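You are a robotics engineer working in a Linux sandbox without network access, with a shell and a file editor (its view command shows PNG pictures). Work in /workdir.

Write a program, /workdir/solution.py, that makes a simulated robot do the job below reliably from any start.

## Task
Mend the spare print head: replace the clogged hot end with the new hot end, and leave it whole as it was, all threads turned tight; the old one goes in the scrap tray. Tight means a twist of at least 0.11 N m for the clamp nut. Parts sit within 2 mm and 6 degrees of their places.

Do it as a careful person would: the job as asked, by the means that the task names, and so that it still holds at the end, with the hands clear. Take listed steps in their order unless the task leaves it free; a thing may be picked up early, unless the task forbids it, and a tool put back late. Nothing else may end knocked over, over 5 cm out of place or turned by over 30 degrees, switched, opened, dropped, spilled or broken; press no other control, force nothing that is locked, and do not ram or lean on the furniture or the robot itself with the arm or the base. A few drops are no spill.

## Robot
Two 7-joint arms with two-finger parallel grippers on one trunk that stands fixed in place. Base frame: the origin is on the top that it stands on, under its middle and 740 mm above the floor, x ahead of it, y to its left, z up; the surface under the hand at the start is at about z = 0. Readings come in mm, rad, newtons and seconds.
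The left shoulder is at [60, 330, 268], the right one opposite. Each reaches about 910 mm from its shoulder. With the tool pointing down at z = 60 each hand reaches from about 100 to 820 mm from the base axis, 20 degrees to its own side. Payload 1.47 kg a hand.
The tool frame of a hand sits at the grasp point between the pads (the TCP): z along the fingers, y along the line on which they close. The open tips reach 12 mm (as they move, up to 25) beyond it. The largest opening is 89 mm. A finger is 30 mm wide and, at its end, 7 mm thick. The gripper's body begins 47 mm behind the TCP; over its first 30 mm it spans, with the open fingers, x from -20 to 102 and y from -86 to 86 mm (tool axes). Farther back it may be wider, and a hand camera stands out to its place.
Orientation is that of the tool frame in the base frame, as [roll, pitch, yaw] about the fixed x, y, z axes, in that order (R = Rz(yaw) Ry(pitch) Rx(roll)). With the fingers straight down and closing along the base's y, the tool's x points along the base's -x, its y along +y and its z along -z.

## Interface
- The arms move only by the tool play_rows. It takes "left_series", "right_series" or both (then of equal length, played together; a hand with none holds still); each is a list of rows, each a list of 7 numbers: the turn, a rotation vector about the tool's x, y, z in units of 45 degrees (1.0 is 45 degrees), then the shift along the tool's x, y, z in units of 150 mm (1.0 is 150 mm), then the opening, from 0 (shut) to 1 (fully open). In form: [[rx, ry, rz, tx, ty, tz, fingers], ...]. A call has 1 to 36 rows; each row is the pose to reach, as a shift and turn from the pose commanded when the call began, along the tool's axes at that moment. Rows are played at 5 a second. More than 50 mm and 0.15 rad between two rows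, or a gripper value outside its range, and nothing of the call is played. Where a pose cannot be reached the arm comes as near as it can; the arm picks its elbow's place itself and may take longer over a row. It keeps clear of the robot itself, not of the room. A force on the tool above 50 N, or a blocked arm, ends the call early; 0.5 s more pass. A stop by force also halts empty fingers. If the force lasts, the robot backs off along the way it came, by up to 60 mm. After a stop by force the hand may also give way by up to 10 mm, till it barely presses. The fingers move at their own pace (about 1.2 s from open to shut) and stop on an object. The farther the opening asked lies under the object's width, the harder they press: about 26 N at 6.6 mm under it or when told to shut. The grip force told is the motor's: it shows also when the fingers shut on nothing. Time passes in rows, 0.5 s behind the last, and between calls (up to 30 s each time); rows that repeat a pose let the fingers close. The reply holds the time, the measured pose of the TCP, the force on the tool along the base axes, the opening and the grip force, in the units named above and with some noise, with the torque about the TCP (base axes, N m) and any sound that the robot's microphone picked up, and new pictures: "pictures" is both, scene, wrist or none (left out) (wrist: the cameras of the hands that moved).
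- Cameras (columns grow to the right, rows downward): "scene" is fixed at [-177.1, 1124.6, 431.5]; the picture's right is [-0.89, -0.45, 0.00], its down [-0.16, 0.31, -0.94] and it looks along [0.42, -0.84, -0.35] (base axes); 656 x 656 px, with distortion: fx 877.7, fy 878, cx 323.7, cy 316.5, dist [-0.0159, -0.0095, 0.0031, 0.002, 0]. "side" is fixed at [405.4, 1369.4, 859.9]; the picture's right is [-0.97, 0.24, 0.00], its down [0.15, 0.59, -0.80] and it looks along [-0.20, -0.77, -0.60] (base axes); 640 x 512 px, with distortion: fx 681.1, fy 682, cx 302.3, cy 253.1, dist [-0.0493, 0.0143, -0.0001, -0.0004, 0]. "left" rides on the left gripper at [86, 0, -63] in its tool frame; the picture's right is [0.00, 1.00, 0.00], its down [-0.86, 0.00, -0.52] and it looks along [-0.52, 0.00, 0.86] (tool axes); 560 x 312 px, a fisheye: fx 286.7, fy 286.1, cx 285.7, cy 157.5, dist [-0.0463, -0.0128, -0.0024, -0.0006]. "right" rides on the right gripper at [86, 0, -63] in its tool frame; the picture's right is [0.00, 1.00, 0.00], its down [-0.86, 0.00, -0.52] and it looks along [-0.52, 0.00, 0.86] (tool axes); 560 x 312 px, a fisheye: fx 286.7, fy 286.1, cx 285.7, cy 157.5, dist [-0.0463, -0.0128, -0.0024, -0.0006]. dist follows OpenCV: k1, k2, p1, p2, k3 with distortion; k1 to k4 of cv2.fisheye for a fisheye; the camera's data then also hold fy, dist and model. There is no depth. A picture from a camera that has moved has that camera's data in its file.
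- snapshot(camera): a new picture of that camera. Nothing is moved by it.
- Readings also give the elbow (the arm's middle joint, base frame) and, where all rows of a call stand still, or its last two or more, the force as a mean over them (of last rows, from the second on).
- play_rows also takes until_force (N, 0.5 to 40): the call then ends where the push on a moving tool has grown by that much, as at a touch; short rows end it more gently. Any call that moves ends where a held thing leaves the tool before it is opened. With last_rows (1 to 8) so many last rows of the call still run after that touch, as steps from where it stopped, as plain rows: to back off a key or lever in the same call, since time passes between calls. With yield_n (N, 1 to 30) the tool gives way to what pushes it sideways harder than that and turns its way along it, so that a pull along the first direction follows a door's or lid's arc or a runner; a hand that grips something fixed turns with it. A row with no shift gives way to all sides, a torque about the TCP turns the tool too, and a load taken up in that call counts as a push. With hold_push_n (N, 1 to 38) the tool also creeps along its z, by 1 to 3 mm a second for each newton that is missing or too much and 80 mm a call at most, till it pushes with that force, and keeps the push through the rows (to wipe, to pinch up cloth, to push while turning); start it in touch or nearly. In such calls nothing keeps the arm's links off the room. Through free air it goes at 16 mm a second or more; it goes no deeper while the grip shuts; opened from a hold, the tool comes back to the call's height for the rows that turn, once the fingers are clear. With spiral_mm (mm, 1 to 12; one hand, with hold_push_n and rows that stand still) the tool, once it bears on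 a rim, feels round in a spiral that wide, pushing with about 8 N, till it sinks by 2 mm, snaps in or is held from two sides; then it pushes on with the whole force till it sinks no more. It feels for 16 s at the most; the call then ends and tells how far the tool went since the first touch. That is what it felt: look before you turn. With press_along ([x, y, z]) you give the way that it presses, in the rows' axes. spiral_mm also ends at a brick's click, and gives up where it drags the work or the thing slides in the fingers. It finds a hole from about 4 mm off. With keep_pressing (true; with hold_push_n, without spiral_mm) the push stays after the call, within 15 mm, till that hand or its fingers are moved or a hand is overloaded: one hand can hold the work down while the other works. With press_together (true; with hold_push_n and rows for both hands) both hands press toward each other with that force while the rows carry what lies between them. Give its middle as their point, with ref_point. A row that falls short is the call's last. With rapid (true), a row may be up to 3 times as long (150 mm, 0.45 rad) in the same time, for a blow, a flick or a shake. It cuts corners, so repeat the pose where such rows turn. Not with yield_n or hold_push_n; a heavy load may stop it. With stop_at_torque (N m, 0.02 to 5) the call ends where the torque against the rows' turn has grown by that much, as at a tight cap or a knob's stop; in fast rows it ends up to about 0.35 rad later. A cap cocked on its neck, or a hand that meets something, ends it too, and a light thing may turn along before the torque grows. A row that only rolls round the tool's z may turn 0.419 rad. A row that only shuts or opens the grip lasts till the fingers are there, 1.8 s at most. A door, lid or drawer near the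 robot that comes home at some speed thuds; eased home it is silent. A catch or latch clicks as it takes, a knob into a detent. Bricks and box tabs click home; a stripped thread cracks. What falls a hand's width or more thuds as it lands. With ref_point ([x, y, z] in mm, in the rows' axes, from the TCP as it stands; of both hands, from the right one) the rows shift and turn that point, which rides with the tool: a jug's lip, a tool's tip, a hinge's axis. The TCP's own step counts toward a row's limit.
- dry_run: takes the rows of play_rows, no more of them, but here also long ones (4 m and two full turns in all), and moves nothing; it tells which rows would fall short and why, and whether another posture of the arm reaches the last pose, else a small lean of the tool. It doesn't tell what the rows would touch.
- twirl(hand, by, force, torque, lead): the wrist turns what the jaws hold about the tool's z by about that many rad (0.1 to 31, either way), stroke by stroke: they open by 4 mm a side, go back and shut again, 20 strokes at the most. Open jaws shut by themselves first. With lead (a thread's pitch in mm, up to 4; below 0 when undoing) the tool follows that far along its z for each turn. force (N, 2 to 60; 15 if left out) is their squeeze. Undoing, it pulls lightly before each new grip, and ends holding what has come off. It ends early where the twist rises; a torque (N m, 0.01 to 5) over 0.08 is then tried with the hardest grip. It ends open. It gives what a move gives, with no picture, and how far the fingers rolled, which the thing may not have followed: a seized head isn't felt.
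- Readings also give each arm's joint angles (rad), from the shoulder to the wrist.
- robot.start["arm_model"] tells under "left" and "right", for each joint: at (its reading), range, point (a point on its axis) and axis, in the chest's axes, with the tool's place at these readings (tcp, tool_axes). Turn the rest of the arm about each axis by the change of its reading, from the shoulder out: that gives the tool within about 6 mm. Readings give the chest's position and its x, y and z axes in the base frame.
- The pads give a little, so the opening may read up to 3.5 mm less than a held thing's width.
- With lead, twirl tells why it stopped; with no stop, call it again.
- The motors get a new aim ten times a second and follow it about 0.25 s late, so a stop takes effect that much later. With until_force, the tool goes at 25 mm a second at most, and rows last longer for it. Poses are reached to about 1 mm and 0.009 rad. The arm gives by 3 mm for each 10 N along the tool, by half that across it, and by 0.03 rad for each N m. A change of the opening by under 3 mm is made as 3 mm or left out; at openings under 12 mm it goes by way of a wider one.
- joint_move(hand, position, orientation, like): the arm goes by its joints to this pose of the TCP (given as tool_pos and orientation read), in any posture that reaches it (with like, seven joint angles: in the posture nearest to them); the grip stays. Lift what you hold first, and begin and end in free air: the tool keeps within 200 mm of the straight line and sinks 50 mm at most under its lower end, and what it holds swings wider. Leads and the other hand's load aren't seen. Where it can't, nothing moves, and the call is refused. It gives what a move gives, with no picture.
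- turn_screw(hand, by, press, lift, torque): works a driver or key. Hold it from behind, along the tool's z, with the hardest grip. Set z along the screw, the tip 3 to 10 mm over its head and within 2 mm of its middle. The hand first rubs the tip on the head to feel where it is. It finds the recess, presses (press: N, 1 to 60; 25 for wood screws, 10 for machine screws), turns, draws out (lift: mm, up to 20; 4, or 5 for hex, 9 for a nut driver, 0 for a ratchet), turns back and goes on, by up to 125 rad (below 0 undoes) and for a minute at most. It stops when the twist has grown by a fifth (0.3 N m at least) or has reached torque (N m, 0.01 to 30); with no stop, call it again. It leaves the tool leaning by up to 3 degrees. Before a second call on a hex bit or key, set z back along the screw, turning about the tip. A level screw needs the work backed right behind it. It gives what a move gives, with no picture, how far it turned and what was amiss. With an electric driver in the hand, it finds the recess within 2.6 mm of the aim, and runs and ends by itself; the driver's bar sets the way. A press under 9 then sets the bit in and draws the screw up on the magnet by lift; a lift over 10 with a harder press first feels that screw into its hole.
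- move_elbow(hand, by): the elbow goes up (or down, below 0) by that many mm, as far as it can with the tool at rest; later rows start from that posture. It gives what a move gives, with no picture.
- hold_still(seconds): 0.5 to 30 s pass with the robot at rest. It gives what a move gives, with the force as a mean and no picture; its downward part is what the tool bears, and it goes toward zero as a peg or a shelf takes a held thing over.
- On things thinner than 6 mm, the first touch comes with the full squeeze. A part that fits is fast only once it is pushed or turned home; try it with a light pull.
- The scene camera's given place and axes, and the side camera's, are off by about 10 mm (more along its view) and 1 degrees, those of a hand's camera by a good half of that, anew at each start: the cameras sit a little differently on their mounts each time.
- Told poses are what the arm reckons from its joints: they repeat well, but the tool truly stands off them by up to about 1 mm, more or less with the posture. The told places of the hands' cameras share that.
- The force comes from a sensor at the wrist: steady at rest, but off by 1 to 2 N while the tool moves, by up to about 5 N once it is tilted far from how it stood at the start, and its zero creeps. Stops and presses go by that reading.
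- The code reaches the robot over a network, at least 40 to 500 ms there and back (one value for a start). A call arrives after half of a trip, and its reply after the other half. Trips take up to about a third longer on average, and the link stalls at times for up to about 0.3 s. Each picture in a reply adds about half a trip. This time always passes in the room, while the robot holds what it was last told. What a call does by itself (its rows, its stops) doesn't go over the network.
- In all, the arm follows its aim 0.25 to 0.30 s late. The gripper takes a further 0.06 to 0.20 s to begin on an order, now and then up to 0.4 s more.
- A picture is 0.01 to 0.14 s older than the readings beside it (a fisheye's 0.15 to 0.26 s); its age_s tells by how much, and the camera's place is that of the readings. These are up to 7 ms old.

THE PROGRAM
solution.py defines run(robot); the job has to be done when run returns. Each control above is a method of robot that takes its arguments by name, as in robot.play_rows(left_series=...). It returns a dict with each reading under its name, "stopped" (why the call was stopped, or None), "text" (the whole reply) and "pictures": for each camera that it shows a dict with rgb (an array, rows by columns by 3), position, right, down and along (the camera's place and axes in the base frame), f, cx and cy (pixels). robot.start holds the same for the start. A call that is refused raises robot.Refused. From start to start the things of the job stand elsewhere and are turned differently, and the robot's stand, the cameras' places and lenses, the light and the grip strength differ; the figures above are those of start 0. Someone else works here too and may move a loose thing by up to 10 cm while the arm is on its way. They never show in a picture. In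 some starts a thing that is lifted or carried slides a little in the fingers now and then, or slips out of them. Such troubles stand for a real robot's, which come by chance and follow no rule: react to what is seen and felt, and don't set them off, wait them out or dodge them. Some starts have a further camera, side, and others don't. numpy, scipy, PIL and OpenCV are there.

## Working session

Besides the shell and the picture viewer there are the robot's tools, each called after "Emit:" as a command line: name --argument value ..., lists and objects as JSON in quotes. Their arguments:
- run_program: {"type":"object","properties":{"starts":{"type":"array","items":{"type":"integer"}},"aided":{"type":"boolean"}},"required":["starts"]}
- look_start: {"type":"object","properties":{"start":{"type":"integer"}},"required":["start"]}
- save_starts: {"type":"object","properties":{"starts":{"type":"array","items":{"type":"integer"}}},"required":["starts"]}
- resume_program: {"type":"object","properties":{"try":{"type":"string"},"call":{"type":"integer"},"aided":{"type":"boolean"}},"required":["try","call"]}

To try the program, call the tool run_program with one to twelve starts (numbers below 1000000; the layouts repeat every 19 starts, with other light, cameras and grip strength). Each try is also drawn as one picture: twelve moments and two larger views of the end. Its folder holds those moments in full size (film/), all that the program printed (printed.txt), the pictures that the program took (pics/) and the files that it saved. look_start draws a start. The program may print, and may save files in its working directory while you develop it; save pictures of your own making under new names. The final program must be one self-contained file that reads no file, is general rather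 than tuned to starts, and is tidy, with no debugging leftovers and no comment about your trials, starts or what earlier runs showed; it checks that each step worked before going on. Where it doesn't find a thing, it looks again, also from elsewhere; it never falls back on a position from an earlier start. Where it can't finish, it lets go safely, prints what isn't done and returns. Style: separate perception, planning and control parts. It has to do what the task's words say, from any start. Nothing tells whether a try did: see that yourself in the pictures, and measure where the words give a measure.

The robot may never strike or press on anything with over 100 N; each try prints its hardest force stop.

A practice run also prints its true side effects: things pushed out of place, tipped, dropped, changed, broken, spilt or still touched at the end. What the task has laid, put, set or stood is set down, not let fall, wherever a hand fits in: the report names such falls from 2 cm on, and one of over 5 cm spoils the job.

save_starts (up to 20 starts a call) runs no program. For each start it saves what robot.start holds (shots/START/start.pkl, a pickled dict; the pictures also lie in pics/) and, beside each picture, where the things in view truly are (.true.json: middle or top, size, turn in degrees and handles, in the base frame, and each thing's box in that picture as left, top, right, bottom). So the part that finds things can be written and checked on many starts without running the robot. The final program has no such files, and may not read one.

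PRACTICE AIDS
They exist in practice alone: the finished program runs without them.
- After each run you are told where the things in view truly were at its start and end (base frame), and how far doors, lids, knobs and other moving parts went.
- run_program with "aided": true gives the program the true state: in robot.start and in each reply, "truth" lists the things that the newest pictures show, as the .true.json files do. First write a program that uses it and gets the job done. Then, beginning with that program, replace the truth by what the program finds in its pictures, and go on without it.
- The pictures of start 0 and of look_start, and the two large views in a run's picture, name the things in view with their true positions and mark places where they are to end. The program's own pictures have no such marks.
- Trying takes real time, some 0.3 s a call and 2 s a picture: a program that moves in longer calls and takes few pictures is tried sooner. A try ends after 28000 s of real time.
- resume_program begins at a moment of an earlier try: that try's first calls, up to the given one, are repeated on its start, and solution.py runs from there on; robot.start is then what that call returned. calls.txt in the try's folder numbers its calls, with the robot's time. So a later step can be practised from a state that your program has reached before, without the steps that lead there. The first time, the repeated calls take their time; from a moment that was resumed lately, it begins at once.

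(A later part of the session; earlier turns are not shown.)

View /workdir/v/a.png

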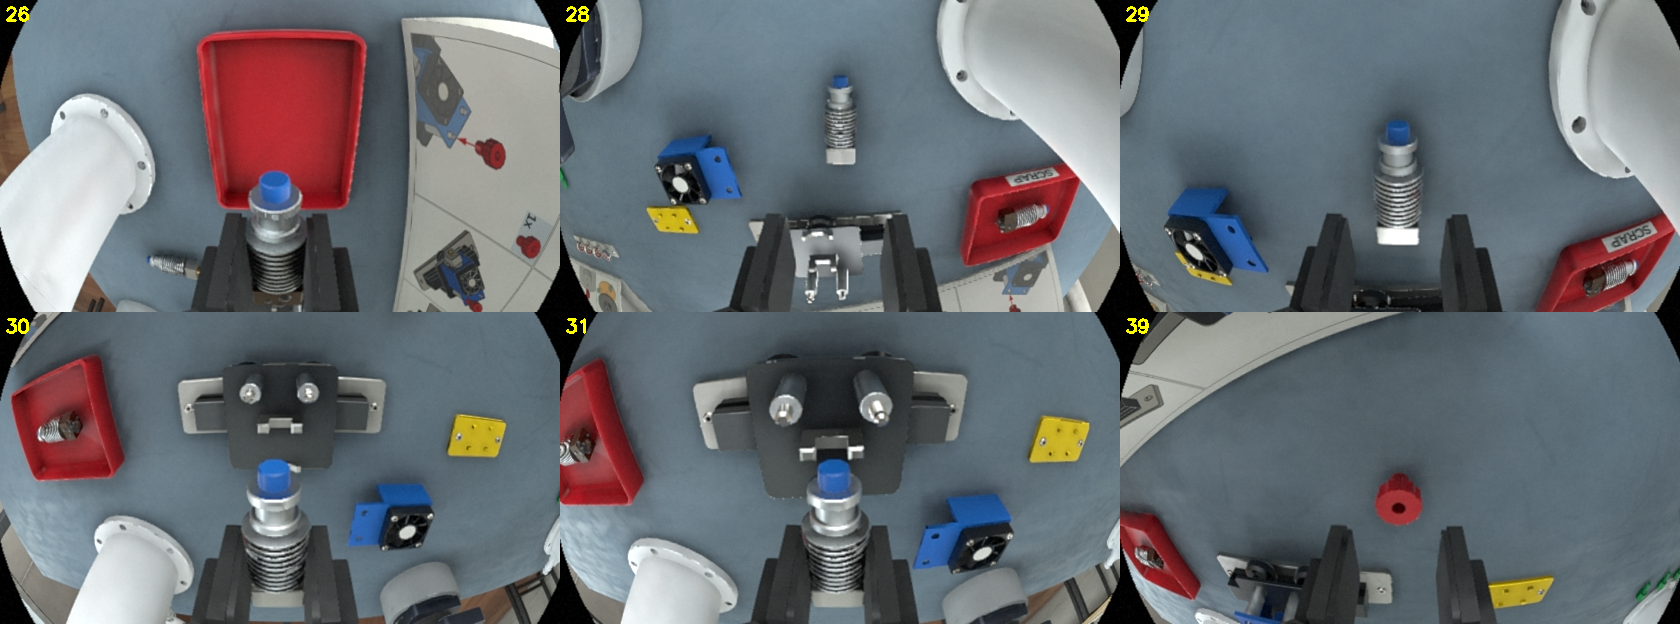

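```bash
cd /workdir && wc -l src/*.py && cat src/a_head.py src/d0_arm.py
```

```text
   96 src/a_head.py
  106 src/b0_cam.py
  119 src/b1_model.py
   96 src/b2_fit.py
   70 src/b3_map.py
   65 src/b4_find.py
   76 src/b5_things.py
  288 src/c0_plan.py
  186 src/c1_scene.py
  104 src/d0_arm.py
  410 src/e_job.py
 1616 total
"""Replace the clogged hot end of the spare print head.

Lengths are in mm, angles in rad, poses are 4 x 4 matrices in the base frame.
PERCEPTION finds the things in the hand cameras' pictures, PLANNING chooses
postures, routes and places, CONTROL moves the arms and does the job.
"""
import functools
import itertools

import cv2
import numpy as np
from scipy import ndimage
from scipy.sparse import csgraph, csr_matrix
from scipy.spatial import ConvexHull, cKDTree
from scipy.spatial.transform import Rotation


class Trouble(Exception):
    """A step could not be done."""


class OutOfReach(Trouble):
    """The arm has no clear posture or way for what is wanted."""


class Slipped(Trouble):
    """A held part has left the fingers."""


# =============================================================================
# GEOMETRY
# =============================================================================

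def rot(axis, angle):
    """Rotation matrices about the x (0), y (1) or z (2) axis."""
    angle = np.asarray(angle, float)
    R = np.zeros(angle.shape + (3, 3))
    j, k = (axis + 1) % 3, (axis + 2) % 3
    R[..., axis, axis] = 1
    R[..., j, j] = R[..., k, k] = np.cos(angle)
    R[..., k, j] = np.sin(angle)
    R[..., j, k] = -np.sin(angle)
    return R


def pose(position=(0, 0, 0), R=np.eye(3)):
    T = np.zeros(np.broadcast_shapes(np.shape(position)[:-1], R.shape[:-2]) + (4, 4))
    T[..., :3, :3], T[..., :3, 3], T[..., 3, 3] = R, position, 1
    return T


def shift(x=0.0, y=0.0, z=0.0):
    return pose((x, y, z))


def turn(angle, axis=2):
    return pose(R=rot(axis, angle))


def flat(x, y, z, yaw):
    return pose((x, y, z), rot(2, yaw))


def twist(v):
    """The pose of a shift v[:3] and a rotation vector v[3:]."""
    return pose(v[:3], Rotation.from_rotvec(v[3:]).as_matrix())


def untwist(T):
    return np.r_[T[:3, 3], Rotation.from_matrix(T[:3, :3]).as_rotvec()]


def apply(T, points):
    return np.asarray(points, float) @ T[:3, :3].T + T[:3, 3]


def rotate(R, v):
    return np.einsum('...ij,...j->...i', R, v)


def transposed(R):
    return np.swapaxes(R, -1, -2)


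def yaw_of(T):
    return np.arctan2(T[1, 0], T[0, 0])


def wrap(angle):
    return (angle + np.pi) % (2 * np.pi) - np.pi


inv = np.linalg.inv
norm = np.linalg.norm
DOWN = turn(np.pi, 0)       # a tool that points down, its camera on the +x side


# =============================================================================
# CONTROL
# =============================================================================

class Arm:
    """Moves one arm and keeps its latest readings."""

    def __init__(self, robot, side):
        self.robot, self.side, self.reading = robot, side, robot.start
        self.kin = Kinematics(robot.start, side)
        self.planner = Planner(self.kin)
        self.camera = Camera(robot.start['pictures'][side], self.tool)
        self.aim = self.tool                    # the pose last commanded
        self.opening = self.width               # the opening last commanded
        self.load = None                        # the part that the hand holds

    def read(self, name):
        return np.array(self.reading[f'{self.side}_{name}'], float)

    @property
    def tool(self):
        return pose(self.read('tool_pos'), Rotation.from_euler('xyz', self.read('orientation')).as_matrix())

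    @property
    def q(self):
        return self.read('joint angles')

    @property
    def width(self):
        return float(self.read('grip_width'))

    @property
    def hand(self):
        """The hand as spheres, with its load and with room to let go of it."""
        if self.load:
            return np.vstack([hand_spheres(self.load.opening), self.load.spheres()])
        return hand_spheres(self.width)

    def spheres(self):
        return np.vstack(self.planner.body(self.q, self.hand))

    def note(self, reading, target):
        """Take in the reply to a move. Tells why the move ended early, if it did."""
        self.reading = reading
        self.aim = self.tool if reading['stopped'] else target
        if self.load and self.width < self.load.width - 6:
            raise Slipped(f'the {self.load.name} slipped out of the fingers')
        return reading['stopped']

    def play(self, rows, **options):
        grip = min(1.0, self.opening / OPEN)
        series = [[*map(float, row[3:] / (np.pi / 4)), *map(float, row[:3] / 150), grip] for row in rows]
        return self.note(self.robot.play_rows(**{f'{self.side}_series': series}, **options), self.aim @ twist(rows[-1]))

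    def line(self, target, step=25.0, angle_step=0.14, **options):
        """Move straight to a pose, by steps of this size in each row."""
        way = untwist(inv(self.aim) @ target)
        count = int(np.clip(np.ceil(max(norm(way[:3]) / step, norm(way[3:]) / angle_step)), 1, 34))
        return self.play([way * k / count for k in range(1, count + 1)] + [way] * 2, **options)

    def settle(self, target, **options):
        """Move to a pose, and make up for what the arm falls short by."""
        stopped = self.line(target, **options)
        for _ in range(0 if stopped else 2):
            self.aim, gap = self.tool, untwist(inv(self.tool) @ target)
            if norm(gap[:3]) > 6:
                raise OutOfReach('the arm falls short of its aim')
            if norm(gap[:3]) + 40 * norm(gap[3:]) > 0.2:
                self.line(target)
        return stopped

    def fingers(self, opening):
        if opening != self.opening:
            self.opening = opening
            self.play([np.zeros(6)] * 3)

    def take(self, part, held):
        self.load, part.held, part.seated = part, held, False

    def release(self):
        """Open the fingers; the part is believed to stay where they had it."""
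        part, self.load = self.load, None
        part.at, part.held = self.tool @ part.held, None
        self.fingers(part.opening)

    def picture(self):
        self.note(self.robot.hold_still(seconds=0.5), self.aim)
        rgb = self.robot.snapshot(camera=self.side)['pictures'][self.side]['rgb']
        return Picture(self.camera, rgb, self.tool, self.width)

    def follow(self, postures):
        """Go through postures by the joints, in steps short enough to keep to the planned way."""
        for goal in postures:
            start = self.q
            for q in np.linspace(start, goal, int(np.ceil(abs(goal - start).max() / 0.5)) + 1)[1:]:
                T = self.kin.tool(q)
                angles = Rotation.from_matrix(T[:3, :3]).as_euler('xyz')
                if self.note(self.robot.joint_move(hand=self.side, position=T[:3, 3].tolist(),
                                                   orientation=angles.tolist(), like=q.tolist()), T):
                    return self.reading['stopped']
        return None
```

```bash
cd /workdir && cat src/e_job.py
```

```text
class Job:
    """The steps of the job. One arm does the work; the other keeps out of its way."""
    PITCH = 0.8 / (2 * np.pi)       # of the nut's thread, in mm per rad
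    TIGHT = 0.11

    def __init__(self, robot):
        self.robot = robot
        self.arms = [Arm(robot, 'left'), Arm(robot, 'right')]
        self.scene = Scene(np.vstack([MAST] + [arm.spheres() for arm in self.arms]))

    def steps(self):
        scene = self.scene
        return [
            ('find the print head, the new hot end and the scrap tray', self.get_ready),
            ('take off the clamp nut', lambda: self.shift_part(scene.nut, self.park)),
            ('take off the fan shroud', lambda: self.shift_part(scene.shroud, self.park)),
            ('put the clogged hot end in the scrap tray', lambda: self.shift_part(scene.old, self.scrap)),
            ('put in the new hot end', lambda: self.shift_part(scene.new, self.fit_hot_end)),
            ('put on the fan shroud', lambda: self.shift_part(scene.shroud, self.fit_shroud)),
            ('put on the clamp nut and tighten it', lambda: self.shift_part(scene.nut, self.fit_nut)),
        ]

    @property
    def other(self):
        return self.arms[self.arm is self.arms[0]]

    # ---- Getting about ------------------------------------------------------

    def rise(self):
        """Go straight up until the hand is clear of the low things."""
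        if self.arm.aim[2, 3] < Scene.HOVER - 1:
            self.arm.line(above(self.arm.aim))

    def travel(self, options, near=()):
        """Go to the first pose of the best option, and give that option's index."""
        arm, reason = self.arm, None
        for _ in range(4):
            self.rise()
            index, way = self.scene.plan(arm.planner, arm.q, arm.hand, self.other.spheres(), options, near,
                                         0.5 if arm.load else 1.1)
            try:
                reason = arm.follow(way)
            except self.robot.Refused as refusal:
                reason = str(refusal)
            if not reason:
                return index
            options = [(cost + 3 * (k == index), poses) for k, (cost, poses) in enumerate(options)]
        raise OutOfReach(f'the arm did not get there: {reason}')

    def can_travel(self, options):
        try:
            self.travel(options)
        except OutOfReach:
            return False
        return True

    def picture(self):
        picture = self.arm.picture()
        if self.arm.load is None:
            self.scene.bench.add(picture)
        return picture

    # ---- Finding things -----------------------------------------------------

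    def get_ready(self):
        scene = self.scene
        self.survey()
        for thing in (scene.head, scene.tray, scene.new):
            thing.at = next(iter(scene.candidates(thing, scene.bench.pictures)), None)
        if scene.head.at is None:
            self.search(scene.head)
        scene.place_head(scene.head.at)
        worker = min(self.arms, key=self.unfitness)
        self.arm = self.arms[worker is self.arms[0]]
        self.can_travel(scene.rests(self.arm.kin.shoulder))
        self.arm = worker
        scene.place_head(self.calibrate(scene.head))
        scene.leaflets = scene.bench.leaflets()
        for thing in (scene.new, scene.tray):
            if not self.confirm(thing, scene.bench.pictures):
                self.search(thing)

    def survey(self):
        """Look over the bench from high up, going further out only as far as it is seen to reach."""
        scene = self.scene
        for arm in self.arms:
            scene.bench.add(Picture(arm.camera, self.robot.start['pictures'][arm.side]['rgb'], arm.tool, arm.width))
            if arm.tool[2, 3] < 330:
                arm.line(raised(arm.aim, 330 - arm.tool[2, 3]))
        for self.arm in self.arms[::-1]:
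            side = np.sign(self.arm.kin.shoulder[1])
            for y, xs in ((110, (340, 230)), (130, (170, 230)), (330, (400, 300, 230)), (560, (330, 230, 130))):
                scene.outline = scene.bench.outline()
                if any(self.can_travel(scene.views((x, side * y, 0), 470, [Scene.STEEP])) for x in xs):
                    self.picture()
        scene.outline, scene.leaflets = scene.bench.outline(), scene.bench.leaflets()

    def unfitness(self, arm):
        """How ill an arm is placed for the job."""
        scene = self.scene
        base = self.arms[arm is self.arms[0]].spheres()[:8]

        def cost(options, part, *near):
            return scene.least_cost(arm.planner, hand_spheres(part.opening), base, options, near)

        total = cost(scene.strokes(False), scene.nut, scene.head)
        total += sum(cost(scene.grips(part), part, scene.head) for part in (scene.shroud, scene.old))
        if scene.new.at is not None:
            total += min(6, cost(scene.grips(scene.new), scene.new, scene.new))
        if scene.tray.at is not None:
            total += min(15, cost([(c, [above(at @ scene.old.grip), at @ scene.old.grip]) for c, at in scene.in_tray()],
                                  scene.old, scene.tray))
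        return total + abs(norm(scene.head.at[:2, 3] - arm.kin.shoulder[:2]) - 400) / 200

    def calibrate(self, thing):
        """Look at a thing from all sides, to learn both its pose and how the camera sits on the hand."""
        camera, visited, sightings = self.arm.camera, [], []

        def sameness(T):
            gaps = [abs(wrap(yaw_of(T) - yaw_of(seen))) + abs(T[2, 3] - seen[2, 3]) / 150 for seen in visited]
            return 1.5 - min(gaps + [1.5])

        while len(sightings) < 6:
            if len(visited) == 12:
                raise Trouble(f'the {thing.name} is not seen well')
            angle, distance = 2.6 * len(visited), 185 if len(visited) % 3 else 260
            point = apply(thing.at, thing.model.corners.mean(0)) + 35 * np.array([np.cos(angle), np.sin(angle), 0])
            self.travel([(cost + 5 * sameness(poses[0]), poses) for cost, poses in self.scene.views(point, distance)])
            visited.append(self.arm.tool)
            sightings += filter(None, [thing.spot(self.picture(), self.scene.filter_for(thing))])
        for _ in range(3):
            thing.at = fuse(sightings, thing.at, (10, 10, 1e-3, 1e-5, 1e-5, 0.2), calibrate=camera)
            sightings = [Sighting(thing.model, s.picture, thing.at, (2, 2, 2, 0.01, 0.01, 0.03)) for s in sightings]
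        camera.calibrated = True
        return thing.at

    def confirm(self, thing, pictures):
        """Take a close look at what may be the thing in these pictures. Tells whether it is found."""
        for thing.at in self.scene.candidates(thing, pictures)[:5]:
            middle = apply(thing.at, thing.model.corners.mean(0))
            if (any(self.can_travel(self.scene.views(middle, distance)) for distance in (230, 320))
                    and thing.spot(self.picture(), self.scene.filter_for(thing))):
                return True
        return False

    def search(self, thing):
        """Look for a thing round where it was last, then all over the bench."""
        last = thing.at if thing.at is not None else self.arm.tool
        for point in self.scene.lookouts(last[:2, 3]):
            if (any(self.can_travel(self.scene.views((*point, 0), distance, (0.25, 0.5))) for distance in (340, 450))
                    and self.confirm(thing, [self.picture()])):
                return
        thing.at = None
        raise Trouble(f'the {thing.name} is not to be found')

    def sight_head(self, picture, but=None):
        """The head's pose as the arm reckons it in its present posture."""
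        scene, part = self.scene, self.arm.load
        screens = [(part.model, picture.tool @ part.held)] if part else []
        sighting = Sighting(scene.head_model(but), picture, scene.head.at, (2, 2, 1, 0.003, 0.003, 0.02), screens=screens)
        if sighting.support < 0.3:
            raise Trouble('the print head does not look as it should')
        return fuse([sighting], scene.head.at, (0.7, 0.7, 0.4, 0.001, 0.001, 0.004))

    def sight_load(self):
        """Take a picture, and measure in it how the part sits in the hand."""
        picture = self.picture()
        if not self.arm.load.measure_held(picture):
            raise Trouble(f'the {self.arm.load.name} does not sit in the hand as it should')
        return picture

    # ---- Taking and setting down --------------------------------------------

    def shift_part(self, part, deliver):
        """Take a part and deliver it; if it slips out or ends up amiss, find it and begin again."""
        for _ in range(6):
            try:
                if part.held is None:
                    self.unscrew() if part is self.scene.nut and part.seated else self.pick(part)
                if deliver(part):
                    return
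            except Slipped:
                self.arm.release()
                self.search(part)
        raise Trouble(f'the {part.name} does not get to its place')

    def pick(self, part):
        arm, scene = self.arm, self.scene
        for _ in range(6):
            self.rise()
            arm.fingers(part.opening)
            options = scene.grips(part)
            grip = inv(part.at) @ options[self.travel(options, [scene.head if part.seated else part])][1][-1]
            if self.home_in(part, grip) and self.shut_on(part):
                arm.take(part, inv(grip))
                if arm.line(raised(arm.aim, 20), step=3, until_force=15):
                    raise Trouble(f'the {part.name} does not come free')
                return self.rise()
        raise Trouble(f'the {part.name} could not be gripped')

    def home_in(self, part, grip):
        """Bring the open fingers down round a part, looking twice on the way. Tells whether they got there."""
        arm = self.arm
        for height in (35, 12):
            expected, picture = part.at, self.picture()
            if part.seated:
                part.at = self.sight_head(picture) @ part.seat
            elif not part.spot(picture, self.scene.filter_for(part)):
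                self.search(part)
                return False
            moved = untwist(inv(expected) @ part.at)
            if norm(moved[:3]) + 60 * norm(moved[3:]) > 12 or arm.settle(raised(part.at @ grip, height), until_force=8):
                return False
        return not arm.line(part.at @ grip, step=1.5, until_force=5)

    def shut_on(self, part):
        self.arm.fingers(0)
        if abs(self.arm.width - part.width) < 3:
            return True
        self.arm.fingers(part.opening)
        return False

    def lower(self, goal, height, beyond):
        """Feel the way down from a height over a pose. Gives the height left at the touch."""
        arm = self.arm
        if not arm.settle(raised(goal, height), until_force=6):
            arm.line(raised(goal, -beyond), step=0.6, until_force=3.5)
        return arm.tool[2, 3] - goal[2, 3]

    def carry_over(self, part, places, near=()):
        """Carry a part over the best of these places (cost, pose). Gives that place and a picture from there."""
        options = [(cost, [above(T), T]) for cost, place in places for T in [part.carrier(place)]]
        return places[self.travel(options, near)][1], self.sight_load()

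    def set_down(self, part, place):
        """Set the part down on its place and let go, unless something is in the way. Tells whether it did."""
        if self.lower(part.carrier(place), 5, 2) > 2.5:
            return False
        self.arm.release()
        part.at = place
        self.arm.line(raised(self.arm.aim, 45), step=8)
        return True

    def park(self, part):
        scene, shunned = self.scene, []
        for _ in range(6):
            place, picture = self.carry_over(part, scene.parking(part, shunned))
            if self.set_down(part, place):
                if not part.spot(self.picture(), scene.filter_for(part)):
                    self.search(part)
                return True
            shunned.append(place[:2, 3])
        raise Trouble(f'there is no free place for the {part.name}')

    def scrap(self, part):
        scene, tray = self.scene, self.scene.tray
        for _ in range(6):
            expected = tray.at
            place, picture = self.carry_over(part, scene.in_tray(), [tray])
            if not tray.spot(picture, scene.filter_for(tray), [(part.model, picture.tool @ part.held)]):
                self.search(tray)
            elif norm(tray.at - expected) < 15 and self.set_down(part, tray.at @ inv(expected) @ place):
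                self.picture()
                return True
        raise Trouble(f'the {part.name} does not get into the tray')

    # ---- Putting the head together ------------------------------------------

    def insert(self, part, seat, proud=0.0):
        """Lower the held part onto a seat in the head, trying round about if it catches. Gives the head's pose."""
        arm = self.arm
        goal = part.carrier(self.scene.head.at @ seat)
        tries = [(0, 0)] + [(r * np.cos(a), r * np.sin(a)) for r in (0.5, 1.0) for a in np.array([0, 2, 1, 3]) * np.pi / 2]
        for x, y in tries:
            arm.line(raised(goal, 28), step=10)
            head = self.sight_head(self.sight_load())
            goal = part.carrier(head @ shift(x, y) @ seat)
            if self.lower(raised(goal, proud), 12, 1.2) < 1.5:
                return head
        raise Trouble(f'the {part.name} does not go into its place')

    def let_go_seated(self, part):
        """Let go of a part in its seat, and look how it lies."""
        self.arm.release()
        part.seated = True
        return self.inspect(part)

    def inspect(self, part):
        """From just above, see how far a part lies off its seat."""
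        self.arm.line(raised(self.arm.aim, 30), step=8)
        picture = self.picture()
        head = self.sight_head(picture)
        part.at = head @ part.seat
        return part.misfit(picture, head, [(self.scene.head_model(part), head)])

    def fit_hot_end(self, part):
        self.carry_over(part, [(0, self.scene.head.at @ part.seat)], [self.scene.head])
        self.insert(part, part.seat)
        misfit = self.let_go_seated(part)
        for _ in range(8):
            if misfit is None or norm(misfit[:3]) > 1.6:
                return False
            if abs(misfit[3]) < 0.04:
                return True
            half = np.clip(misfit[3] / 2, -0.1, 0.1)
            before, after = (part.at @ turn(angle, 0) @ shift(z=1.5) @ part.grip for angle in (half, -half))
            self.arm.settle(raised(before, 12))
            if not self.arm.line(before, step=1.5, until_force=5) and self.shut_on(part):
                self.arm.line(after, angle_step=0.04)
                self.arm.fingers(part.opening)
            self.arm.line(part.at @ shift(z=2) @ part.grip)
            misfit = self.inspect(part)
        raise Trouble(f'the {part.name} does not turn square')

    def fit_shroud(self, part):
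        self.carry_over(part, [(0, self.scene.head.at @ part.seat)], [self.scene.head])
        self.insert(part, part.seat)
        misfit = self.let_go_seated(part)
        return misfit is not None and norm(misfit[:3]) < 1.6 and norm(misfit[3:]) < 0.05

    # ---- The clamp nut ------------------------------------------------------

    def reach_over_nut(self, tighten):
        """Go over the nut's stud. Gives the grip at which strokes begin, in the nut's frame, and their angle."""
        options = self.scene.strokes(tighten)
        _, start, end = options[self.travel(options, [self.scene.head])][1]
        return inv(self.scene.head.at @ NUT_SEAT) @ start, untwist(inv(start) @ end)[5]

    def unscrew(self):
        """Turn the nut off, stroke by stroke, pulling lightly at the end of each to feel whether it is free."""
        arm, nut = self.arm, self.scene.nut
        arm.fingers(nut.opening)
        grip, angle = self.reach_over_nut(tighten=False)
        if not any(self.home_in(nut, grip) or self.rise() for _ in range(3)):
            raise Trouble('the fingers do not get round the clamp nut')
        start = nut.at @ grip
        for stroke in range(int(80 / abs(angle))):
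            if not self.shut_on(nut):
                raise Trouble('the clamp nut is not between the fingers')
            arm.line(raised(start, 1.2 - self.PITCH * angle) @ turn(angle))
            pull = -arm.read('wrist_force')[2]
            arm.fingers(nut.opening)
            pull += arm.read('wrist_force')[2]
            if pull < 1.2 and self.shut_on(nut):
                if not arm.line(raised(arm.aim, 12), step=0.5, until_force=4):
                    arm.take(nut, inv(nut.grip) @ shift(z=3.5))
                    return self.rise()
                arm.fingers(nut.opening)
            arm.line(start @ turn(angle))
            arm.line(start, angle_step=0.4)
        raise Trouble('the clamp nut does not come off')

    def fit_nut(self, nut):
        arm = self.arm
        grip, angle = self.reach_over_nut(tighten=True)
        self.sight_load()
        seat = NUT_SEAT @ grip @ inv(nut.grip)
        head = self.insert(nut, seat, proud=5)
        about = head @ NUT_SEAT
        start = about @ grip
        arm.line(about @ turn(-angle) @ inv(about) @ raised(arm.aim, -0.5), angle_step=0.1, stop_at_torque=0.1)
        arm.release()
        nut.seated = True

        def stroke(by, torque, speed):
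            arm.fingers(nut.opening)
            arm.line(start @ turn(untwist(inv(start) @ arm.aim)[5]))
            arm.line(start, angle_step=0.4)
            if not self.shut_on(nut):
                raise Trouble('the clamp nut is not between the fingers')
            return arm.line(raised(start, -0.2 - self.PITCH * by) @ turn(by), angle_step=speed, stop_at_torque=torque)

        if not any(stroke(angle, 0.07, 0.14) for _ in range(int(60 / angle))):
            raise Trouble('the clamp nut does not draw up')
        any(stroke(min(angle, 1.2), 2 * self.TIGHT, 0.04) for _ in range(2))
        tight = any(stroke(min(angle, 0.8), 1.2 * self.TIGHT, 0.03) for _ in range(3))
        arm.fingers(nut.opening)
        misfit = self.inspect(nut)
        if not tight or misfit is None or misfit[2] > 1.6:
            raise Trouble('the clamp nut is not tight')
        return True

    # ---- Ending -------------------------------------------------------------

    def withdraw(self):
        """Set down what is still held, and take the hand up and clear."""
        arm = self.arm
        try:
            if arm.load:
                self.park(arm.load)
        except (Trouble, self.robot.Refused):
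            pass
        if arm.opening == 0:
            arm.load = None
            arm.fingers(arm.width + 10)
        self.rise()
        self.can_travel(self.scene.views(self.scene.head.at[:3, 3], 330))


def run(robot):
    job = Job(robot)
    steps = job.steps()
    try:
        while steps:
            steps[0][1]()
            steps.pop(0)
    except (Trouble, robot.Refused) as reason:
        print(f'Stopped: {reason}. Not done: ' + '; '.join(name for name, _ in steps) + '.')
    job.withdraw()
```

```bash
cd /workdir && cat src/b5_things.py src/c1_scene.py
```

```text
class Thing:
    """A thing of the job, and where it is believed to be."""

    def __init__(self, name, kind):
        self.name, self.kind, self.model = name, kind, kind.model
        self.at = None
        self.roll = 0.005       # how far it may be turned about its x as it lies

    def box(self):
        low, high = self.model.corners.min(0), self.model.corners.max(0)
        return self.at @ pose((low + high) / 2), (high - low) / 2

    def spot(self, picture, allowed, screens=()):
        """Look for the thing in a close picture, at its place or near it. Gives the sighting, or None."""
        kind, sure = self.kind, picture.camera.calibrated
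        matches = [kind.refined(picture, kind.likeness(picture, shift(z=z) @ self.at, 35)[1])
                   for z in ((0,) if sure else (-14, 0, 14))]
        if max(score for score, _ in matches) < 0.65:
            matches += kind.candidates(picture, lambda points, picture: allowed(points, picture) & (
                norm(points[:, :2] - self.at[:2, 3], axis=1) < 140), 1)
        spread, reaches = (((4, 4, 0.5, self.roll, 0.005, 0.1), (6, 4, 3, 2, 1.5)) if sure else
                           ((8, 8, 10, 0.02, 0.02, 0.1), (12, 10, 8, 6, 4, 3, 2, 1.5)))
        for score, at in sorted(matches, key=lambda match: -match[0]):
            if score > 0.5:
                sighting = Sighting(self.model, picture, at, spread, reaches, screens)
                if sighting.support > 0.33:
                    yaw = yaw_of(sighting.pose)
                    yaw -= kind.period * round((yaw - yaw_of(self.at)) / kind.period)
                    self.at = flat(*sighting.pose[:2, 3], self.at[2, 3], yaw)
                    return sighting
        return None


class Part(Thing):
    """A part of the print head: its seat there, and how it is gripped."""

    def __init__(self, name, kind, seat, grip, width, opening, seated=True):
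        super().__init__(name, kind)
        self.seat, self.grip, self.width, self.opening, self.seated = seat, grip @ DOWN, width, opening, seated
        self.held = None        # its pose in the tool frame while a hand holds it
        if kind is HOT_ENDS:
            self.roll = 0.3

    def spheres(self):
        """The held part as spheres in the tool frame."""
        corners = self.model.corners[ConvexHull(self.model.corners).vertices]
        corners = corners[np.unique((corners / 8).round(), axis=0, return_index=True)[1]]
        return np.c_[apply(self.held, corners), np.full(len(corners), 3)]

    def carrier(self, place):
        """The tool pose that has the held part at a place. A hot end's roll is only followed a little."""
        down = inv(self.held)[:3, 2]
        roll = np.arctan2(down[1], -down[2]) if self.kind is HOT_ENDS else 0.0
        return place @ turn(np.clip(roll, -0.07, 0.07) - roll, 0) @ inv(self.held)

    def measure_held(self, picture):
        """Where the part sits between the fingers, which it may have slid in. Tells whether the picture bears that out."""
        spread = (3, 0.5, 3, max(self.roll, 0.015), 0.1, 0.015)
        best = Sighting(self.model, picture, picture.tool @ self.held, spread, reaches=(8, 6, 4, 3, 2, 1.5))
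        if best.support < 0.5:
            for x, z, pitch in itertools.product((0, -5, 5), (0, 5), (0, -0.25, 0.25)):
                guess = picture.tool @ shift(x, 0, z + 18) @ turn(pitch, 1) @ shift(z=-18) @ self.held
                best = max(best, Sighting(self.model, picture, guess, spread, reaches=(8, 5, 3, 2, 1.5)),
                           key=lambda sighting: sighting.support)
        self.held = inv(picture.tool) @ best.pose
        return best.support > 0.4

    def misfit(self, picture, head, screens):
        """How far the part lies off its seat, as a shift and a turn; None if it isn't seen there."""
        seat = head @ self.seat
        spread = (2, 2, 3, max(self.roll, 0.05), 0.05, 0.05)
        best = max((Sighting(self.model, picture, seat @ shift(z=z), spread, screens=screens) for z in (0, 3, 6)),
                   key=lambda sighting: sighting.support)
        return untwist(inv(seat) @ best.pose) if best.support > 0.4 else None


def raised(T, by):
    return shift(z=by) @ T


def above(T):
    """The pose over T at which the hand and its load are clear of all that is low."""
    return raised(T, max(0.0, Scene.HOVER - T[2, 3]))


def compass(count):
    return np.arange(count) * 2 * np.pi / count


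class Scene:
    """The bench and the things on it, and the choice of poses and places among them."""
    LOW = 85.0          # nothing on the bench but the leaflets is taller than this
    HOVER = 140.0
    STEEP = np.arctan2(0.517, 0.856)       # the lean of the tool that makes its camera look straight down

    def __init__(self, robot_spheres):
        self.bench = BenchMap(robot_spheres)
        self.outline, self.leaflets = self.bench.outline(), None
        self.head, self.tray = Thing('print head', HEADS), Thing('scrap tray', TRAYS)
        self.nut = Part('clamp nut', NUTS, NUT_SEAT, shift(z=38.5), 21, 31)
        self.shroud = Part('fan shroud', SHROUDS, SHROUD_SEAT, shift(-14, 0, 37), 44, 58)
        self.old = Part('clogged hot end', HOT_ENDS, HOT_END_SEAT, shift(z=19.5), 22, 34)
        self.new = Part('new hot end', HOT_ENDS, HOT_END_SEAT, shift(z=19.5), 22, 34, seated=False)
        self.parts = [self.nut, self.shroud, self.old, self.new]

    def place_head(self, at):
        self.head.at = at
        for part in self.parts:
            if part.seated:
                part.at = at @ part.seat

    def head_model(self, but=None):
        """The head with the parts that are on it now."""
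        return joined((CARRIAGE, shift()), *[(p.model, p.seat) for p in self.parts if p.seated and p is not but])

    def standing(self, but=None):
        """The loose things whose places on the bench are known."""
        loose = [part for part in self.parts if not part.seated and part.held is None]
        return [thing for thing in [self.tray, *loose] if thing is not but and thing.at is not None]

    def filter_for(self, thing):
        """Tells which points of a picture could be this thing: on the bench, and not part of something else."""
        def allowed(points, picture):
            free = (points[:, :2] @ self.outline[:, :2].T + self.outline[:, 2]).max(-1) < 0
            free &= norm(points[:, :2], axis=1) > 50
            for leaflet in self.leaflets:
                free &= ~LEAFLET.hides(apply(inv(leaflet), picture.eye[:3, 3]), apply(inv(leaflet), points))
            boxes = [other.box() for other in self.standing(thing) if other is not self.tray or thing is self.nut]
            if thing is not self.head and self.head.at is not None:
                boxes += self.head_boxes()
            for frame, half in boxes:
                free &= (abs(apply(inv(frame), points)[:, :2]) > half[:2] + 4).any(1)
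            return free
        return allowed

    def candidates(self, thing, pictures):
        """Where the thing may be, the likeliest place first."""
        matches = [match for picture in pictures for match in thing.kind.candidates(picture, self.filter_for(thing), 1)]
        matches, places = sorted(matches, key=lambda match: -match[0]), []
        while matches and matches[0][0] > 0.3:
            near = [norm(at[:2, 3] - matches[0][1][:2, 3]) < 30 for _, at in matches]
            scores = [score for (score, _), close in zip(matches, near) if close]
            places.append((scores[0] + 0.1 * sum(scores[1:3]), matches[0][1]))
            matches = [match for match, close in zip(matches, near) if not close]
        return [at for _, at in sorted(places, key=lambda place: -place[0])]

    def head_boxes(self):
        """The carriage with the parts on it, and the rail under it."""
        height = 81 if self.nut.seated else 69 if self.shroud.seated else 63
        return [(self.head.at @ shift(-1, 0, height / 2), np.array([35, 33, height / 2])),
                (self.head.at @ shift(z=13), np.array([22, 75, 13]))]

    def obstacles(self, spheres, near=None):
        """For travel, everything low counts as a raised floor. For work near things, the others count one by one."""
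        if self.leaflets is None:
            return Obstacles(275, self.outline, [], spheres)
        boxes = [(leaflet @ LEAN @ shift(33, 0, 153), np.array([37, 214, 157])) for leaflet in self.leaflets]
        boxes += [(leaflet @ shift(140, 0, 80), np.array([57, 214, 80])) for leaflet in self.leaflets]
        if near is None:
            return Obstacles(self.LOW, self.outline, boxes, spheres)
        boxes += [thing.box() for thing in self.standing() if thing not in near]
        return Obstacles(-50, self.outline, boxes + ([] if self.head in near else self.head_boxes()), spheres)

    def entries(self, planner, poses, hand, spheres, near):
        """The postures, with their costs, from which an arm can work through these poses."""
        poses, free = waypoints(poses), self.obstacles(spheres)
        gap = (self.obstacles(spheres, near) if len(poses) > 1 else free).clearance(poses, hand).min()
        if gap < 2 or free.clearance(poses[0], hand) < 5:
            return np.zeros((0, 7)), np.zeros(0)
        q, cost = planner.entries(poses, hand, free)
        return q, cost + max(0, 20 - gap) / 5

    def plan(self, planner, q, hand, spheres, options, near, tilt):
        """The cheapest option that an arm can work through from posture q, and the waypoints to its first pose."""
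        goals, costs, owners, best = [], [], [], np.inf
        for index in np.argsort([cost for cost, _ in options], kind='stable'):
            cost, poses = options[index]
            if cost > best or len(goals) >= 40:
                break
            postures, strains = self.entries(planner, poses, hand, spheres, near)
            if len(postures):
                goals.append(postures)
                costs.append(cost + strains)
                owners += [index] * len(postures)
                best = min(best, (costs[-1] + norm((postures - q) * planner.EFFORT, axis=1)).min())
        if not goals:
            raise OutOfReach('no clear posture for the arm')
        way, goal = planner.route(q, np.vstack(goals), np.concatenate(costs), hand, self.obstacles(spheres), tilt)
        return owners[goal], way

    def least_cost(self, planner, hand, spheres, options, near):
        """The cost of the first option, from the cheapest on, that an arm could work through."""
        for cost, poses in sorted(options, key=lambda option: option[0]):
            _, strains = self.entries(planner, poses, hand, spheres, near)
            if len(strains):
                return cost + strains.min()
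        return np.inf

    # Each of the following gives options: a cost, and the tool poses to work through.

    def views(self, point, distance, leans=(0, 0.25, 0.5)):
        """Poses from which the camera has a point in the middle of its picture."""
        return [(lean, [flat(*point, yaw) @ DOWN @ turn(lean, 1) @ turn(-self.STEEP, 1) @ shift(z=-distance)
                        @ turn(self.STEEP, 1) @ shift(-86, 0, 63)]) for lean in leans for yaw in compass(12)]

    def rests(self, shoulder):
        """Poses for an idle hand, high up and far from the work."""
        work = np.array([thing.at[:2, 3] for thing in [self.head, *self.standing()]])
        places = shoulder[:2] + [(r * np.cos(a), r * np.sin(a)) for r in (300, 420) for a in compass(12)]
        return [(max(0, 650 - norm(work - place, axis=1).min()) / 40, [flat(*place, 420, yaw) @ DOWN])
                for place in places for yaw in compass(4)]

    def grips(self, part):
        """Ways to take a part from above, with the camera on its +x side where that matters."""
        if part is self.nut:
            ways = [(0, turn(yaw)) for yaw in compass(12)]
        elif part.kind is HOT_ENDS and not part.seated:
            ways = [(10 * abs(lean), turn(lean, 0) @ shift(z=8 * abs(lean))) for lean in (0, 0.12, -0.12, 0.22, -0.22)]
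        else:
            ways = [(0, shift())]
        return [(cost, [above(T), T]) for cost, way in ways for T in [part.at @ way @ part.grip]]

    def strokes(self, tighten):
        """Ways to turn the nut: over it, at the start of a stroke, and at its end."""
        nut = self.head.at @ NUT_SEAT
        return [((2.6 - span) * 2, [above(start), start, start @ turn(span if tighten else -span)])
                for span in (2.6, 2.0, 1.5, 1.0, 0.6) for start in [nut @ turn(yaw) @ self.nut.grip for yaw in compass(18)]]

    def parking(self, part, shunned):
        """Costs and poses of free places near the head for a part to stand."""
        room = ndimage.distance_transform_edt(self.bench.bare)[::5, ::5].ravel() * self.bench.CELL
        points = self.bench.cells[::5, ::5].reshape(-1, 3)
        for frame, half in [thing.box() for thing in self.standing(part)] + self.head_boxes():
            room = np.minimum(room, norm(np.maximum(abs(apply(inv(frame), points)[:, :2]) - half[:2], 0), axis=1))
        for point in shunned:
            room = np.minimum(room, norm(points[:, :2] - point, axis=1))
        spare = room - (32 if part is self.nut else 50)
        cost = norm(points - self.head.at[:3, 3], axis=1) / 70 + np.maximum(0, 25 - spare) / 15 + np.where(spare < 0, np.inf, 0)
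        if part is not self.new:
            cost += np.maximum(0, 130 - norm(points - self.new.at[:3, 3], axis=1)) / 25
        places = []
        while len(places) < 30 and np.isfinite(cost.min()):
            places.append((cost.min(), points[cost.argmin()]))
            cost[norm(points - places[-1][1], axis=1) < 35] = np.inf
        middle = shift(*-part.grip[:2, 3])
        return [(cost, flat(*point, yaw) @ middle @ part.kind.rests[0]) for cost, point in places for yaw in compass(8)]

    def in_tray(self):
        """Costs and poses of places for the old hot end on the tray's floor."""
        return [(abs(x) / 20 + abs(np.sin(yaw)), self.tray.at @ flat(x, 0, 4, yaw) @ HOT_ENDS.rests[0])
                for x in (0, -15, 15) for yaw in compass(12)]

    def lookouts(self, around):
        """Points that cover the bench, the nearest to a place first."""
        points, chosen = self.bench.top(), [around]
        points = points[np.argsort(norm(points - around, axis=1))]
        while True:
            points = points[norm(points - chosen[-1], axis=1) > 170]
            if not len(points):
                return chosen
            chosen.append(points[0])
```

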